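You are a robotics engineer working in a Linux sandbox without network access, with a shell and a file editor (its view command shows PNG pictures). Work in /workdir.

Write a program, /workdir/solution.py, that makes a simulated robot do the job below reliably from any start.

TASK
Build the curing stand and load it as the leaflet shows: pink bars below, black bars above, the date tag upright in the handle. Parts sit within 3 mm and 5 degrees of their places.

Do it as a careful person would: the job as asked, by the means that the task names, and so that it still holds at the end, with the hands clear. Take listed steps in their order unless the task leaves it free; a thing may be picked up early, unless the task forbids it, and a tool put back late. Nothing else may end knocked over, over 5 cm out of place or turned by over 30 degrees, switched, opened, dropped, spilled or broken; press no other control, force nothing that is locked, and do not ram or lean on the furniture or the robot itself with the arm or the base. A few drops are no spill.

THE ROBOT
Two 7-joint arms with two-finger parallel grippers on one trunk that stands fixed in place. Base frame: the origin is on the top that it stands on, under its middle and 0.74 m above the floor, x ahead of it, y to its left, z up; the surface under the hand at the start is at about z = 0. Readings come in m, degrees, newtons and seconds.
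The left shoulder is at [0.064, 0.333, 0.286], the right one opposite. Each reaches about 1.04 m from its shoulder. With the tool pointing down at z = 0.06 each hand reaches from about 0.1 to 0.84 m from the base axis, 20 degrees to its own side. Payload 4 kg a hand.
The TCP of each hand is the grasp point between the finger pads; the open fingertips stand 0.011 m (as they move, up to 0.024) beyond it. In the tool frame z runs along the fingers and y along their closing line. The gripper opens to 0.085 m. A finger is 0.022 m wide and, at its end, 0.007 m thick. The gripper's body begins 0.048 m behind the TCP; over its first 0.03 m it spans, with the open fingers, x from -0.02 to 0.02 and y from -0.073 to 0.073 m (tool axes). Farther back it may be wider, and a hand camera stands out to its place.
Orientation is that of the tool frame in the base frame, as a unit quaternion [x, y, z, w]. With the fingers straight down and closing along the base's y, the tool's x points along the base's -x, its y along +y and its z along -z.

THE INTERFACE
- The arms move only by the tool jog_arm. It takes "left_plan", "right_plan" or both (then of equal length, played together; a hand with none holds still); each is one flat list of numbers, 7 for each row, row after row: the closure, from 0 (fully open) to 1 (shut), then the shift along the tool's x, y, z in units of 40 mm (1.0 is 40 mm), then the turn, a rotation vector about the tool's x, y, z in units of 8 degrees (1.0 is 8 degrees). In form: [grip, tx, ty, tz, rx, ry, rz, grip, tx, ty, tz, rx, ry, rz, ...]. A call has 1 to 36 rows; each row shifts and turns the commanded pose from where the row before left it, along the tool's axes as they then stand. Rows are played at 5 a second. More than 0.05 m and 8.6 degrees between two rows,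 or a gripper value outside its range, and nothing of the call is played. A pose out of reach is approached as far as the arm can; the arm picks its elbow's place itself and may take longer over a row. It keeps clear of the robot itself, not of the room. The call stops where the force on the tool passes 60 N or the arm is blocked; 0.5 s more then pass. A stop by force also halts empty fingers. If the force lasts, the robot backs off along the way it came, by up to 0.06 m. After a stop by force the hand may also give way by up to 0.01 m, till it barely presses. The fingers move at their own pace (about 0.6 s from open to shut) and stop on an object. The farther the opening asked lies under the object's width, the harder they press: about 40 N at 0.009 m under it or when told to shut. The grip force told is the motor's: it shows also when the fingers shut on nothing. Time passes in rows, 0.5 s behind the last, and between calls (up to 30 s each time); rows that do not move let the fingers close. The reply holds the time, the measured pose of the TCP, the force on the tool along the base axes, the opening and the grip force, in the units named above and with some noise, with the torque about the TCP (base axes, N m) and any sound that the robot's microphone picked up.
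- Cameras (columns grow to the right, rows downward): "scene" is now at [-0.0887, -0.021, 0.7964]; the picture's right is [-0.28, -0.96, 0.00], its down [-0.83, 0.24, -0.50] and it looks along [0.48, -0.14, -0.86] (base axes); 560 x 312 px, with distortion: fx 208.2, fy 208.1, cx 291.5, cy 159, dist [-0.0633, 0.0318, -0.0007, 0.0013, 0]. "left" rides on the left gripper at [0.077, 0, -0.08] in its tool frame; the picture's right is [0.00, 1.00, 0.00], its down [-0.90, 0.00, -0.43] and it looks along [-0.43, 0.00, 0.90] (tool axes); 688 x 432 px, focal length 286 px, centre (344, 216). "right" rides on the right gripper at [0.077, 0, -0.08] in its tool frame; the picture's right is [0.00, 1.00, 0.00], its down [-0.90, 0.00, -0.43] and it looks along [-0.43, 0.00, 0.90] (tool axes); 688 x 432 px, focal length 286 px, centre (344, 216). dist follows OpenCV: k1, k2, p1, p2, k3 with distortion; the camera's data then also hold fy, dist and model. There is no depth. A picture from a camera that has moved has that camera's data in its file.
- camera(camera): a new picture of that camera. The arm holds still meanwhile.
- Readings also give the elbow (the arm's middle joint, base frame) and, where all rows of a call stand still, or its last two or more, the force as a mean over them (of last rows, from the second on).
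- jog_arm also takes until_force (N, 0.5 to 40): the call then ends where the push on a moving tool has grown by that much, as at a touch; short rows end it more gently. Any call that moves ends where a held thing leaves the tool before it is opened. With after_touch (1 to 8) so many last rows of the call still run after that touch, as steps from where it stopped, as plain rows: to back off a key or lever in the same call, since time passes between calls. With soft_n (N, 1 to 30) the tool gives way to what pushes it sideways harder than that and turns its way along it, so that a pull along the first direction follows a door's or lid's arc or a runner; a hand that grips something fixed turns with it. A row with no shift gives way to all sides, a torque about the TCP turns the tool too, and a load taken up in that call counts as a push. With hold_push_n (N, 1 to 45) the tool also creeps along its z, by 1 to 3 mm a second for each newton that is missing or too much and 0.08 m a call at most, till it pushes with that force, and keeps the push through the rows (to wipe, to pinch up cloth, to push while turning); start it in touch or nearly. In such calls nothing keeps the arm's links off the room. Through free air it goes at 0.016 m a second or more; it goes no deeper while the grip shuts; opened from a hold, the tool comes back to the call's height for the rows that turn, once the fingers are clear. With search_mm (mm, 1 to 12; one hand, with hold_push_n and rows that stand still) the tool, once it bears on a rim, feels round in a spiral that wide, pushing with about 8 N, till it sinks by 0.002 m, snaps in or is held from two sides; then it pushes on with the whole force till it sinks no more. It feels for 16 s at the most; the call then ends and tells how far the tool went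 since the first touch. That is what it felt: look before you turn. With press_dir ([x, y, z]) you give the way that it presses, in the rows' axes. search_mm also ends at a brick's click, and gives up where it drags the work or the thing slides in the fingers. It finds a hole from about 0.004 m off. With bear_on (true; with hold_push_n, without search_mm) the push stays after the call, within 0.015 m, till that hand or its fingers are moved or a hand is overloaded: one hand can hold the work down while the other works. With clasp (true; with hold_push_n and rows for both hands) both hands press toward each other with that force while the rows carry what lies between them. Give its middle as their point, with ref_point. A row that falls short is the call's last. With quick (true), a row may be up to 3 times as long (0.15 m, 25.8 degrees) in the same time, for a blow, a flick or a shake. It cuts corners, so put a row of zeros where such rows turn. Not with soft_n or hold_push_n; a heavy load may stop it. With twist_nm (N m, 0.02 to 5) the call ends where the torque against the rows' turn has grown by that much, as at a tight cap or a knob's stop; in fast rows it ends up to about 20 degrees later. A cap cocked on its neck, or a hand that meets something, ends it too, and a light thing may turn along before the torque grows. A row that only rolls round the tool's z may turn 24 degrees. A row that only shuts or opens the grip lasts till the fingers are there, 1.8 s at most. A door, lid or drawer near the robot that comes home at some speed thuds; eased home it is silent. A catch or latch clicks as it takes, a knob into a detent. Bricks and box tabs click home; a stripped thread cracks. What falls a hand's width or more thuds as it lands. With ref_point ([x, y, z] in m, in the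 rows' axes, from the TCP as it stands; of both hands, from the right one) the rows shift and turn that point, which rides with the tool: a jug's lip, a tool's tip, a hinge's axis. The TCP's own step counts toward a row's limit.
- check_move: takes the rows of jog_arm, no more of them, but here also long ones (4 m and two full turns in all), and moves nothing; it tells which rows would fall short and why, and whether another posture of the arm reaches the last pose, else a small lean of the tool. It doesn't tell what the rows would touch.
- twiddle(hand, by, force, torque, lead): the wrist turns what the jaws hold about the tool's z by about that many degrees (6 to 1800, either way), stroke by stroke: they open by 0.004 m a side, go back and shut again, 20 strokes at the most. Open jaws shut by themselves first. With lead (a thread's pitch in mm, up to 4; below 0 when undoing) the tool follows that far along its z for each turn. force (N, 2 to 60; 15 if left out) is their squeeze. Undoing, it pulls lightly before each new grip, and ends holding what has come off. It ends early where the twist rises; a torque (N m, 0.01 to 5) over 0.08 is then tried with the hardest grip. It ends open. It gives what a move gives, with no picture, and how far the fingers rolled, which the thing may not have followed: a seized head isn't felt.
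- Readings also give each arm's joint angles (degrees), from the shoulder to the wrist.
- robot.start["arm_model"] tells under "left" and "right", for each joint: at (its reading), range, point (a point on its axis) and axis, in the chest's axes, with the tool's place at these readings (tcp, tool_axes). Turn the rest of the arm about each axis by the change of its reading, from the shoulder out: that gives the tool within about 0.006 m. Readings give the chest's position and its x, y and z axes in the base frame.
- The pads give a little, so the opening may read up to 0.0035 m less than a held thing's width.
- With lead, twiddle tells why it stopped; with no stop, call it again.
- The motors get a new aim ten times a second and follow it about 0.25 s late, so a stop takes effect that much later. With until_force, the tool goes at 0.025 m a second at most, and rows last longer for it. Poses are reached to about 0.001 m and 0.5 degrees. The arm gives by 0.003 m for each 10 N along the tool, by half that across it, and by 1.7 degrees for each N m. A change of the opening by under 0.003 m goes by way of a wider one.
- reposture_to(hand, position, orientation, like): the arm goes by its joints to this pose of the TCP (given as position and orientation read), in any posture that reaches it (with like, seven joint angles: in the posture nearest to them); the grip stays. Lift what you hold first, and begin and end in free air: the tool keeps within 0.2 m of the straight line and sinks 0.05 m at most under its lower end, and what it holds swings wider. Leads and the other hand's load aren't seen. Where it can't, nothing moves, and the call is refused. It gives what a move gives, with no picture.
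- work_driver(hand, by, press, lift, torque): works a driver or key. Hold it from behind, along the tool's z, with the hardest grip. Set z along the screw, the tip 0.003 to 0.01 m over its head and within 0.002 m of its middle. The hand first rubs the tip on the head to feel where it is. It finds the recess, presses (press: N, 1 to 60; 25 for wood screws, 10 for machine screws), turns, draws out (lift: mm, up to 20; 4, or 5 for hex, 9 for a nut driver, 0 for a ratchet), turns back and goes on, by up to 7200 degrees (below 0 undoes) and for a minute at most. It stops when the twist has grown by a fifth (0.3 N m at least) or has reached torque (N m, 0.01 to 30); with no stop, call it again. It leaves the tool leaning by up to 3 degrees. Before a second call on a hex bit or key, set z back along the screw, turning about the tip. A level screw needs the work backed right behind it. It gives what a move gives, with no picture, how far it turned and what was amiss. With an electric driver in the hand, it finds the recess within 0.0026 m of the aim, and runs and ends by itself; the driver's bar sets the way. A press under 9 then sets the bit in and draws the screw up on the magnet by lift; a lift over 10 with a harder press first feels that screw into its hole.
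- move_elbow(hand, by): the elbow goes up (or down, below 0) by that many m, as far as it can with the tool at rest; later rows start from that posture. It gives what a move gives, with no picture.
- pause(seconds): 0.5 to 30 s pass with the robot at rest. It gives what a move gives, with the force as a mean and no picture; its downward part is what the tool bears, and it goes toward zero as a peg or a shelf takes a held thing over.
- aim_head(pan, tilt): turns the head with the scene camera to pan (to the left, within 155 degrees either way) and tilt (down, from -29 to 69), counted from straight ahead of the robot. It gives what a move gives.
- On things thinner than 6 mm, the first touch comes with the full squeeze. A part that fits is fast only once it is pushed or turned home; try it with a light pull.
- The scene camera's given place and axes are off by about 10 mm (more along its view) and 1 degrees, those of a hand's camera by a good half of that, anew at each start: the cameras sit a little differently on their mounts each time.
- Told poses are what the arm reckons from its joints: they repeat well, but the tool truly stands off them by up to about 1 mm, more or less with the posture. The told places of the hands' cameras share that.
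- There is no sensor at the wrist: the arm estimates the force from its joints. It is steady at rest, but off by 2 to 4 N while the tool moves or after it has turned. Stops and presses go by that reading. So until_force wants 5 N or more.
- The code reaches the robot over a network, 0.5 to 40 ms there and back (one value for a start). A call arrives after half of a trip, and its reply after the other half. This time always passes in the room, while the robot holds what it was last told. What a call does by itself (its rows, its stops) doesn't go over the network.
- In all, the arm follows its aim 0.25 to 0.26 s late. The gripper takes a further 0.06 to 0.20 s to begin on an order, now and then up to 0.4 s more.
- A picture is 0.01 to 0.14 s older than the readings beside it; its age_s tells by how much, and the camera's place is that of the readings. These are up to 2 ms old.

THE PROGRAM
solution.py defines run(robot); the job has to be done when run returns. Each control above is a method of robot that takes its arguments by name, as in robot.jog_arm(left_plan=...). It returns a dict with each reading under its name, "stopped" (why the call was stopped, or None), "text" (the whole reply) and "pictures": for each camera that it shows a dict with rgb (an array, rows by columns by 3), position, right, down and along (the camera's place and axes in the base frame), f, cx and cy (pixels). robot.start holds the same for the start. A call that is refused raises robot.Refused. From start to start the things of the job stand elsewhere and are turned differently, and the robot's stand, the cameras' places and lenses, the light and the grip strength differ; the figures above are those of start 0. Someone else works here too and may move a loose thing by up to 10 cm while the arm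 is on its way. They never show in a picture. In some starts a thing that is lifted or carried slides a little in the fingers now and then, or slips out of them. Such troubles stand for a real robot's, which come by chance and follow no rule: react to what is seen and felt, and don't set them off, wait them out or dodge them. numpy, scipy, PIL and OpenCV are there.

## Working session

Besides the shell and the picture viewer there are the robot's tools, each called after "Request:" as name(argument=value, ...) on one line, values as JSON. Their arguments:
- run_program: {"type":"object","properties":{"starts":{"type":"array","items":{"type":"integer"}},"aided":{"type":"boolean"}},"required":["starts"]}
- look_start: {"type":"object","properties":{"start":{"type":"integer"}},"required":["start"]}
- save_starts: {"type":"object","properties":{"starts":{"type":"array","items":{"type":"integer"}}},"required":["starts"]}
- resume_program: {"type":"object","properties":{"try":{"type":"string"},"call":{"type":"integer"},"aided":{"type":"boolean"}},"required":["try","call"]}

Start 0 reads:
t: 0.0
left_position: [0.4587, -0.0415, 0.3618]
left_orientation: [0.0, 1.0, 0.0, 0.001]
left_wrist_force: [0.0, 0.0, 0.0]
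left_ft_torque: [0.0, 0.0, 0.0]
left_grip_width: 0.0851
left_grip_force: 0.1
left_joint angles: [50.8, 33.6, 17.8, 50.9, -9.8, 96.6, 143.0]
left_elbow: [0.2129, 0.152, 0.6351]
right_position: [0.4767, -0.6102, 0.278]
right_orientation: [0.0, 1.0, 0.0, 0.0]
right_wrist_force: [0.0, 0.0, 0.0]
right_ft_torque: [0.0, 0.0, 0.0]
right_grip_width: 0.0851
right_grip_force: 0.0
right_joint angles: [-16.2, 29.1, 30.0, 76.1, -14.4, 78.5, -134.1]
right_elbow: [0.2581, -0.3939, 0.6521]
chest position: [0.0001, 0.0002, 0.2858]
chest axes: [[1.0, 0.0, 0.0], [0.0, 1.0, 0.0], [0.0, 0.0, 1.0]]
head pan, tilt: [-16.4, 59.9]
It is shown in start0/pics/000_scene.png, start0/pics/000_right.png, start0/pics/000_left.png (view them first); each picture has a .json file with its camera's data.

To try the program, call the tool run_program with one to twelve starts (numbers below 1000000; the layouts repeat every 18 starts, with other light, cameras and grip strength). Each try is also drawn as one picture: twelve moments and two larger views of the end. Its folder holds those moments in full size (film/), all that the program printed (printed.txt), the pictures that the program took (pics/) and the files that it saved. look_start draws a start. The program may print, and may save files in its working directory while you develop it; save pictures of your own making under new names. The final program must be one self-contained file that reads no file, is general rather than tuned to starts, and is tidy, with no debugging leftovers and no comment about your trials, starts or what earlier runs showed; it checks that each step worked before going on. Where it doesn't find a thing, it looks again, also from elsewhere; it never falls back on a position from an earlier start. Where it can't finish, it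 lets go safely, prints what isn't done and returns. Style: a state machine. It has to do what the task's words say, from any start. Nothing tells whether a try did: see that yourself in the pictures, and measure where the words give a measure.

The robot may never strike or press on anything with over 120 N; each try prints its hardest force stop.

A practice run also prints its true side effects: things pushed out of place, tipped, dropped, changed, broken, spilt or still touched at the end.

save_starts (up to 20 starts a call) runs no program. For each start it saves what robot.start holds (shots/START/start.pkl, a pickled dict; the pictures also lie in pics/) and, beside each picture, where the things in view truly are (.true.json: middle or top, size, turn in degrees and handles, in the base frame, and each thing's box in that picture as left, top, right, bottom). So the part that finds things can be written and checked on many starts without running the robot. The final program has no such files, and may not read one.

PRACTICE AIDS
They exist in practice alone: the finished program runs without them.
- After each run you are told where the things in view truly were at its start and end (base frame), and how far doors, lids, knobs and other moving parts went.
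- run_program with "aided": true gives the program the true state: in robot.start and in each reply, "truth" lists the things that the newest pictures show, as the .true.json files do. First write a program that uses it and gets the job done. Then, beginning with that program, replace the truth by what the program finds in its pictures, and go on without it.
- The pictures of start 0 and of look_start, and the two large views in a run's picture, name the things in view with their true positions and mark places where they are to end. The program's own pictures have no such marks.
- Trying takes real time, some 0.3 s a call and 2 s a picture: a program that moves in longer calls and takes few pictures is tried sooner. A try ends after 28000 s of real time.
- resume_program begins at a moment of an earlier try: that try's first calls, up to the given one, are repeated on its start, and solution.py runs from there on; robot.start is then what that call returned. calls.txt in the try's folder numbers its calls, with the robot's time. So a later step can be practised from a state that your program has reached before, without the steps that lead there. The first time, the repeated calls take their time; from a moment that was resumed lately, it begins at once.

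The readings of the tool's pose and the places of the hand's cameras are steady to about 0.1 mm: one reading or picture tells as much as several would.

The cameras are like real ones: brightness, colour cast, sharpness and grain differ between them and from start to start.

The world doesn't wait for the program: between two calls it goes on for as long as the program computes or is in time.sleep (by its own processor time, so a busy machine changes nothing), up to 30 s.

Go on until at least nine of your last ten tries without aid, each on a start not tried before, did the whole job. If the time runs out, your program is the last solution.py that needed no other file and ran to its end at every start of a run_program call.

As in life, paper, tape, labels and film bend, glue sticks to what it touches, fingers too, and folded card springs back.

```bash
cd /workdir; ls -laR . | head -60; cat start0/pics/*.json
```

```text
.:
total 16
drwxr-xr-x  4 agent agent 4096 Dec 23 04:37 .
drwxr-xr-x 22 root  root  4096 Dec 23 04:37 ..
drwxr-xr-x  2 agent agent 4096 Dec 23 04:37 pics
drwxr-xr-x  3 agent agent 4096 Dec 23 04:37 start0

./pics:
total 8
drwxr-xr-x 2 agent agent 4096 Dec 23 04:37 .
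drwxr-xr-x 4 agent agent 4096 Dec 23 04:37 ..

./start0:
total 12
drwxr-xr-x 3 agent agent 4096 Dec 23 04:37 .
drwxr-xr-x 4 agent agent 4096 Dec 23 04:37 ..
drwxr-xr-x 2 agent agent 4096 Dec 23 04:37 pics

./start0/pics:
total 996
drwxr-xr-x 2 agent agent   4096 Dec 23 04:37 .
drwxr-xr-x 3 agent agent   4096 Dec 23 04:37 ..
-rw-r--r-- 1 agent agent    197 Jan  1  1970 000_left.json
-rw-r--r-- 1 agent agent 376276 Jan  1  1970 000_left.png
-rw-r--r-- 1 agent agent    197 Jan  1  1970 000_right.json
-rw-r--r-- 1 agent agent 335313 Jan  1  1970 000_right.png
-rw-r--r-- 1 agent agent    279 Jan  1  1970 000_scene.json
-rw-r--r-- 1 agent agent 286039 Jan  1  1970 000_scene.png
{"position": [0.3819, -0.0418, 0.4424], "right": [-0.0005, 1.0, -0.0014], "down": [0.9015, 0.001, 0.4329], "along": [0.4329, -0.0011, -0.9015], "f": 285.9, "cx": 344.0, "cy": 216.0, "age_s": 0.055}{"position": [0.3993, -0.6101, 0.3574], "right": [0.0004, 1.0, -0.0012], "down": [0.9022, 0.0001, 0.4314], "along": [0.4314, -0.0012, -0.9022], "f": 285.9, "cx": 344.0, "cy": 216.0, "age_s": 0.035}{"position": [-0.0887, -0.021, 0.7964], "right": [-0.2817, -0.9595, 0.0], "down": [-0.8299, 0.2437, -0.5019], "along": [0.4816, -0.1414, -0.8649], "f": 208.2, "cx": 291.5, "cy": 159.0, "fy": 208.1, "dist": [-0.0633, 0.0318, -0.0007, 0.0013, 0], "model": "radial", "age_s": 0.053}
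```

View /workdir/start0/pics/000_scene.png

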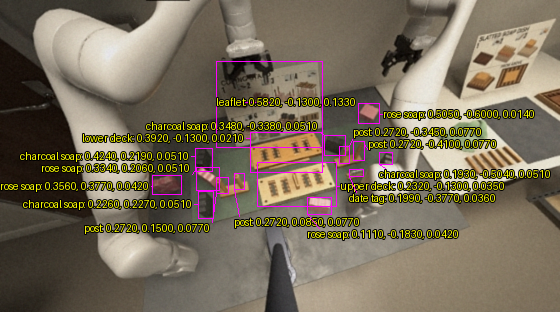

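View /workdir/start0/pics/000_right.png

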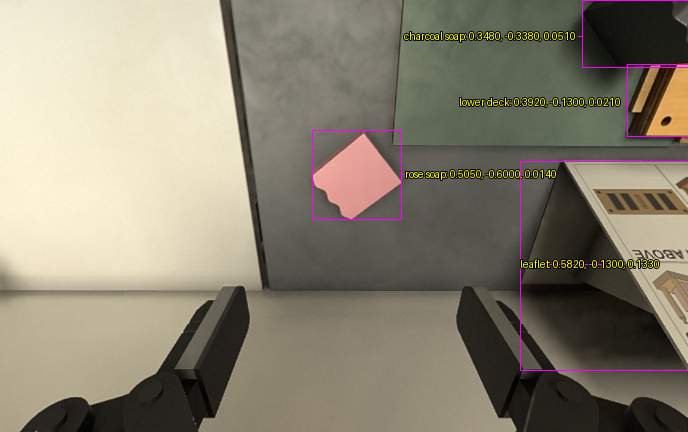

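View /workdir/start0/pics/000_left.png

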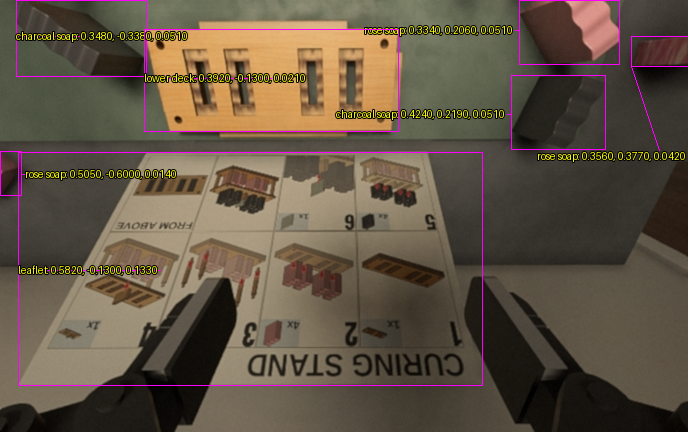

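Request:
save_starts(starts=[0,1,2,3,4,5,6,7,8,9,10,11,12,13,14,15,16,17])

```text
shots/0: start.pkl, pics/000_scene.true.json, pics/000_right.true.json, pics/000_left.true.json
shots/1: start.pkl, pics/000_scene.true.json, pics/000_right.true.json, pics/000_left.true.json
shots/2: start.pkl, pics/000_scene.true.json, pics/000_right.true.json, pics/000_left.true.json
shots/3: start.pkl, pics/000_scene.true.json, pics/000_right.true.json, pics/000_left.true.json
shots/4: start.pkl, pics/000_scene.true.json, pics/000_right.true.json, pics/000_left.true.json
shots/5: start.pkl, pics/000_scene.true.json, pics/000_right.true.json, pics/000_left.true.json
shots/6: start.pkl, pics/000_scene.true.json, pics/000_right.true.json, pics/000_left.true.json
shots/7: start.pkl, pics/000_scene.true.json, pics/000_right.true.json, pics/000_left.true.json
shots/8: start.pkl, pics/000_scene.true.json, pics/000_right.true.json, pics/000_left.true.json
shots/9: start.pkl, pics/000_scene.true.json, pics/000_right.true.json, pics/000_left.true.json
shots/10: start.pkl, pics/000_scene.true.json, pics/000_right.true.json, pics/000_left.true.json
shots/11: start.pkl, pics/000_scene.true.json, pics/000_right.true.json, pics/000_left.true.json
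shots/12: start.pkl, pics/000_scene.true.json, pics/000_right.true.json, pics/000_left.true.json
shots/13: start.pkl, pics/000_scene.true.json, pics/000_right.true.json, pics/000_left.true.json
shots/14: start.pkl, pics/000_scene.true.json, pics/000_right.true.json, pics/000_left.true.json
shots/15: start.pkl, pics/000_scene.true.json, pics/000_right.true.json, pics/000_left.true.json
shots/16: start.pkl, pics/000_scene.true.json, pics/000_right.true.json, pics/000_left.true.json
shots/17: start.pkl, pics/000_scene.true.json, pics/000_right.true.json, pics/000_left.true.json
```

Request:
look_start(start=1)

```text
t: 0.0
left_position: [0.4195, 0.1891, 0.344]
left_orientation: [-0.001, 1.0, 0.0, 0.0]
left_wrist_force: [0.0, 0.0, 0.0]
left_ft_torque: [0.0, 0.0, 0.0]
left_grip_width: 0.0851
left_grip_force: 0.1
left_joint angles: [-7.6, 13.4, -36.9, 87.2, 8.1, 82.0, 150.2]
left_elbow: [0.1522, 0.3491, 0.696]
right_position: [0.4659, -0.2793, 0.3611]
right_orientation: [-0.001, 1.0, 0.0, 0.0]
right_wrist_force: [0.0, 0.0, 0.0]
right_ft_torque: [0.0, 0.0, 0.0]
right_grip_width: 0.0851
right_grip_force: 0.1
right_joint angles: [-38.0, 28.3, -74.2, 79.9, 27.2, 91.5, 146.7]
right_elbow: [0.207, -0.457, 0.6592]
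chest position: [0.0001, -0.0001, 0.2859]
chest axes: [[1.0, 0.0004, 0.0], [-0.0004, 1.0, 0.0], [0.0, 0.0, 1.0]]
head pan, tilt: [-6.6, 60.5]
pictures: runs/002_start1/pics/000_scene.png, runs/002_start1/pics/000_right.png, runs/002_start1/pics/000_left.png
```

```bash
cd /workdir; ls -R shots/0 runs; cat shots/0/pics/000_scene.true.json; echo; cat shots/0/pics/000_left.true.json; python3 -c "
import pickle
d=pickle.load(open('shots/0/start.pkl','rb'))
for k,v in d.items():
    if k=='pictures':
        for c,p in v.items(): print(c,{a:(b if a!='rgb' else b.shape) for a,b in p.items()})
    else: print(k,':',v)
"; nproc; free -g; python3 -V; pip list 2>/dev/null
```

```text
runs:
002_start1

runs/002_start1:
pics

runs/002_start1/pics:
000_left.json
000_left.png
000_right.json
000_right.png
000_scene.json
000_scene.png

shots/0:
pics
start.pkl

shots/0/pics:
000_left.json
000_left.png
000_left.true.json
000_right.json
000_right.png
000_right.true.json
000_scene.json
000_scene.png
000_scene.true.json
{"time_s": 0.0, "things": [{"name": "upper deck", "centre": [0.232, -0.13, 0.035], "size": [0.3, 0.116, 0.052], "yaw": -90.0, "tilt": 0, "foot_top_z": [0.009, 0.062], "box": [257, 162, 336, 206]}, {"name": "post", "centre": [0.272, 0.085, 0.077], "size": [0.018, 0.018, 0.132], "yaw": -90.0, "tilt": 0, "foot_top_z": [0.011, 0.143], "box": [234, 173, 244, 189]}, {"name": "post", "centre": [0.272, 0.15, 0.077], "size": [0.018, 0.018, 0.132], "yaw": -90.0, "tilt": 0, "foot_top_z": [0.011, 0.143], "box": [216, 177, 228, 193]}, {"name": "post", "centre": [0.272, -0.345, 0.077], "size": [0.018, 0.018, 0.132], "yaw": -90.0, "tilt": 0, "foot_top_z": [0.011, 0.143], "box": [339, 146, 349, 163]}, {"name": "post", "centre": [0.272, -0.41, 0.077], "size": [0.018, 0.018, 0.132], "yaw": -90.0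, "tilt": 0, "foot_top_z": [0.011, 0.143], "box": [353, 141, 364, 160]}, {"name": "rose soap", "centre": [0.356, 0.377, 0.042], "size": [0.075, 0.028, 0.083], "yaw": -85.0, "tilt": 0, "foot_top_z": [0.0, 0.083], "box": [152, 175, 181, 194]}, {"name": "rose soap", "centre": [0.111, -0.183, 0.042], "size": [0.075, 0.028, 0.083], "yaw": 64.0, "tilt": 0, "foot_top_z": [0.0, 0.083], "box": [307, 197, 331, 214]}, {"name": "rose soap", "centre": [0.334, 0.206, 0.051], "size": [0.075, 0.028, 0.083], "yaw": 42.0, "tilt": 0, "foot_top_z": [0.009, 0.092], "box": [196, 167, 219, 190]}, {"name": "rose soap", "centre": [0.505, -0.6, 0.014], "size": [0.075, 0.028, 0.083], "yaw": 40.0, "tilt": 90, "foot_top_z": [0.0, 0.028], "box": [358, 103, 379, 123]}, {"name": "charcoal soap", "centre": [0.193, -0.504, 0.051], "size": [0.075, 0.028, 0.083], "yaw": -36.0, "tilt": 0, "foot_top_z": [0.009, 0.092], "box": [379, 152, 392, 164]}, {"name": "charcoal soap", "centre": [0.424, 0.219, 0.051], "size": [0.075, 0.028, 0.083], "yaw": 164.0, "tilt": 0, "foot_top_z": [0.009, 0.092], "box": [195, 148, 212, 171]}, {"name": "charcoal soap", "centre": [0.348, -0.338, 0.051], "size": [0.075, 0.028, 0.083], "yaw": -130.0, "tilt": 0, "foot_top_z": [0.009, 0.092], "box": [324, 135, 345, 155]}, {"name": "charcoal soap", "centre": [0.226, 0.227, 0.051], "size": [0.075, 0.028, 0.083], "yaw": -5.0, "tilt": 0, "foot_top_z": [0.009, 0.092], "box": [198, 191, 213, 218]}, {"name": "date tag", "centre": [0.199, -0.377, 0.036], "size": [0.05, 0.004, 0.045], "yaw": -90.0, "tilt": 0, "foot_top_z": [0.013, 0.058], "box": [349, 169, 363, 176]}, {"name": "leaflet", "centre": [0.582, -0.13, 0.133], "size": [0.42, 0.193, 0.265], "yaw": -90.0, "tilt": 0, "foot_top_z": [0.0, 0.265], "box": [216, 61, 322, 147]}, {"name": "lower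 deck", "centre": [0.392, -0.13, 0.021], "size": [0.3, 0.116, 0.024], "yaw": -90.0, "tilt": 0, "foot_top_z": [0.009, 0.033], "box": [250, 132, 322, 172]}]}
{"time_s": 0.0, "things": [{"name": "upper deck", "centre": [0.232, -0.13, 0.035], "size": [0.3, 0.116, 0.052], "yaw": -90.0, "tilt": 0, "foot_top_z": [0.009, 0.062]}, {"name": "post", "centre": [0.272, 0.085, 0.077], "size": [0.018, 0.018, 0.132], "yaw": -90.0, "tilt": 0, "foot_top_z": [0.011, 0.143]}, {"name": "post", "centre": [0.272, 0.15, 0.077], "size": [0.018, 0.018, 0.132], "yaw": -90.0, "tilt": 0, "foot_top_z": [0.011, 0.143]}, {"name": "post", "centre": [0.272, -0.345, 0.077], "size": [0.018, 0.018, 0.132], "yaw": -90.0, "tilt": 0, "foot_top_z": [0.011, 0.143]}, {"name": "post", "centre": [0.272, -0.41, 0.077], "size": [0.018, 0.018, 0.132], "yaw": -90.0, "tilt": 0, "foot_top_z": [0.011, 0.143]}, {"name": "rose soap", "centre": [0.356, 0.377, 0.042], "size": [0.075, 0.028, 0.083], "yaw": -85.0, "tilt": 0, "foot_top_z": [0.0, 0.083], "box": [631, 36, 688, 66]}, {"name": "rose soap", "centre": [0.111, -0.183, 0.042], "size": [0.075, 0.028, 0.083], "yaw": 64.0, "tilt": 0, "foot_top_z": [0.0, 0.083]}, {"name": "rose soap", "centre": [0.334, 0.206, 0.051], "size": [0.075, 0.028, 0.083], "yaw": 42.0, "tilt": 0, "foot_top_z": [0.009, 0.092], "box": [519, 0, 619, 64]}, {"name": "rose soap", "centre": [0.505, -0.6, 0.014], "size": [0.075, 0.028, 0.083], "yaw": 40.0, "tilt": 90, "foot_top_z": [0.0, 0.028], "box": [0, 151, 21, 195]}, {"name": "charcoal soap", "centre": [0.193, -0.504, 0.051], "size": [0.075, 0.028, 0.083], "yaw": -36.0, "tilt": 0, "foot_top_z": [0.009, 0.092]}, {"name": "charcoal soap", "centre": [0.424, 0.219, 0.051], "size": [0.075, 0.028, 0.083], "yaw": 164.0, "tilt": 0, "foot_top_z": [0.009, 0.092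], "box": [511, 75, 605, 149]}, {"name": "charcoal soap", "centre": [0.348, -0.338, 0.051], "size": [0.075, 0.028, 0.083], "yaw": -130.0, "tilt": 0, "foot_top_z": [0.009, 0.092], "box": [16, 0, 146, 76]}, {"name": "charcoal soap", "centre": [0.226, 0.227, 0.051], "size": [0.075, 0.028, 0.083], "yaw": -5.0, "tilt": 0, "foot_top_z": [0.009, 0.092]}, {"name": "date tag", "centre": [0.199, -0.377, 0.036], "size": [0.05, 0.004, 0.045], "yaw": -90.0, "tilt": 0, "foot_top_z": [0.013, 0.058]}, {"name": "leaflet", "centre": [0.582, -0.13, 0.133], "size": [0.42, 0.193, 0.265], "yaw": -90.0, "tilt": 0, "foot_top_z": [0.0, 0.265], "box": [18, 152, 482, 385]}, {"name": "lower deck", "centre": [0.392, -0.13, 0.021], "size": [0.3, 0.116, 0.024], "yaw": -90.0, "tilt": 0, "foot_top_z": [0.009, 0.033], "box": [144, 29, 398, 131]}]}stopped : None
text : t: 0.0
left_position: [0.4587, -0.0415, 0.3618]
left_orientation: [0.0, 1.0, 0.0, 0.001]
left_wrist_force: [0.0, 0.0, 0.0]
left_ft_torque: [0.0, 0.0, 0.0]
left_grip_width: 0.0851
left_grip_force: 0.1
left_joint angles: [50.8, 33.6, 17.8, 50.9, -9.8, 96.6, 143.0]
left_elbow: [0.2129, 0.152, 0.6351]
right_position: [0.4767, -0.6102, 0.278]
right_orientation: [0.0, 1.0, 0.0, 0.0]
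right_wrist_force: [0.0, 0.0, 0.0]
right_ft_torque: [0.0, 0.0, 0.0]
right_grip_width: 0.0851
right_grip_force: 0.0
right_joint angles: [-16.2, 29.1, 30.0, 76.1, -14.4, 78.5, -134.1]
right_elbow: [0.2581, -0.3939, 0.6521]
chest position: [0.0001, 0.0002, 0.2858]
chest axes: [[1.0, 0.0, 0.0], [0.0, 1.0, 0.0], [0.0, 0.0, 1.0]]
head pan, tilt: [-16.4, 59.9]
t : 0.0
left_position : [0.4587, -0.0415, 0.3618]
left_orientation : [0.0, 1.0, 0.0, 0.001]
left_wrist_force : [0.0, 0.0, 0.0]
left_ft_torque : [0.0, 0.0, 0.0]
left_grip_width : 0.0851
left_grip_force : 0.1
left_joint angles : [50.8, 33.6, 17.8, 50.9, -9.8, 96.6, 143.0]
left_elbow : [0.2129, 0.152, 0.6351]
right_position : [0.4767, -0.6102, 0.278]
right_orientation : [0.0, 1.0, 0.0, 0.0]
right_wrist_force : [0.0, 0.0, 0.0]
right_ft_torque : [0.0, 0.0, 0.0]
right_grip_width : 0.0851
right_grip_force : 0.0
right_joint angles : [-16.2, 29.1, 30.0, 76.1, -14.4, 78.5, -134.1]
right_elbow : [0.2581, -0.3939, 0.6521]
chest position : [0.0001, 0.0002, 0.2858]
chest axes : [[1.0, 0.0, 0.0], [0.0, 1.0, 0.0], [0.0, 0.0, 1.0]]
head pan, tilt : [-16.4, 59.9]
scene {'position': array([-0.0887, -0.021 ,  0.7964]), 'right': array([-0.2817, -0.9595,  0.    ]), 'down': array([-0.8299,  0.2437, -0.5019]), 'along': array([ 0.4816, -0.1414, -0.8649]), 'f': 208.2, 'cx': 291.5, 'cy': 159.0, 'fy': 208.1, 'dist': array([-0.0633,  0.0318, -0.0007,  0.0013,  0.    ]), 'model': 'radial', 'age_s': 0.053, 'rgb': (312, 560, 3)}
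right {'position': array([ 0.3993, -0.6101,  0.3574]), 'right': array([ 4.0e-04,  1.0e+00, -1.2e-03]), 'down': array([9.022e-01, 1.000e-04, 4.314e-01]), 'along': array([ 0.4314, -0.0012, -0.9022]), 'f': 285.9, 'cx': 344.0, 'cy': 216.0, 'age_s': 0.035, 'rgb': (432, 688, 3)}
left {'position': array([ 0.3819, -0.0418,  0.4424]), 'right': array([-5.0e-04,  1.0e+00, -1.4e-03]), 'down': array([0.9015, 0.001 , 0.4329]), 'along': array([ 0.4329, -0.0011, -0.9015]), 'f': 285.9, 'cx': 344.0, 'cy': 216.0, 'age_s': 0.055, 'rgb': (432, 688, 3)}
arm_model : {'left': {'at': [50.77, 33.58, 17.78, 50.85, -9.76, 96.65, 142.99], 'range': [[-175.0, 175.0], [-126.0, 126.0], [-175.0, 175.0], [2.0, 145.0], [-175.0, 175.0], [-117.0, 117.0], [-175.0, 175.0]], 'point': [[0.06, 0.33, -0.1283], [0.0642, 0.3334, 0.0], [0.1427, 0.2473, 0.1753], [0.2126, 0.1521, 0.3495], [0.3742, 0.0225, 0.373], [0.4582, -0.041, 0.3854], [0.4584, -0.0412, 0.218]], 'axis': [[0.0, 0.0, -1.0], [0.7747, 0.6324, 0.0], [0.3497, -0.4284, 0.8332], [0.5768, 0.7992, 0.1688], [0.7933, -0.5974, 0.1176], [0.6015, 0.7989, 0.0004], [0.0017, -0.0007, -1.0]], 'slides': [False, False, False, False, False, False, False], 'tcp': [0.4586, -0.0413, 0.0759], 'tool_axes': [[-1.0, -0.0006, -0.0017], [-0.0006, 1.0, -0.0007], [0.0017, -0.0007, -1.0]]}, 'right': {'at': [-16.21, 29.13, 29.97, 76.09, -14.38, 78.47, -134.15], 'range': [[-175.0, 175.0], [-126.0, 126.0], [-175.0, 175.0], [2.0, 145.0], [-175.0, 175.0], [-117.0, 117.0], [-175.0, 175.0]], 'point': [[0.06, -0.33, -0.1283], [0.0585, -0.3352, 0.0], [0.1551, -0.3699, 0.1838], [0.2576, -0.3939, 0.366], [0.4041, -0.536, 0.3229], [0.4765, -0.6104, 0.3018], [0.4767, -0.6103, 0.1343]], 'axis': [[0.0, 0.0, 1.0], [0.2792, 0.9602, 0.0], [-0.4675, 0.1359, -0.8735], [0.6608, 0.7101, -0.2432], [-0.6824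, 0.7033, 0.1994], [0.7177, 0.6963, 0.0002], [-0.0005, 0.0003, 1.0]], 'slides': [False, False, False, False, False, False, False], 'tcp': [0.4767, -0.6103, -0.0077], 'tool_axes': [[-1.0, 0.0002, -0.0005], [0.0002, 1.0, -0.0003], [0.0005, -0.0003, -1.0]]}}
2
               total        used        free      shared  buff/cache   available
Mem:               3           0           3           0           0           3
Swap:              0           0           0
Python 3.13.15
```

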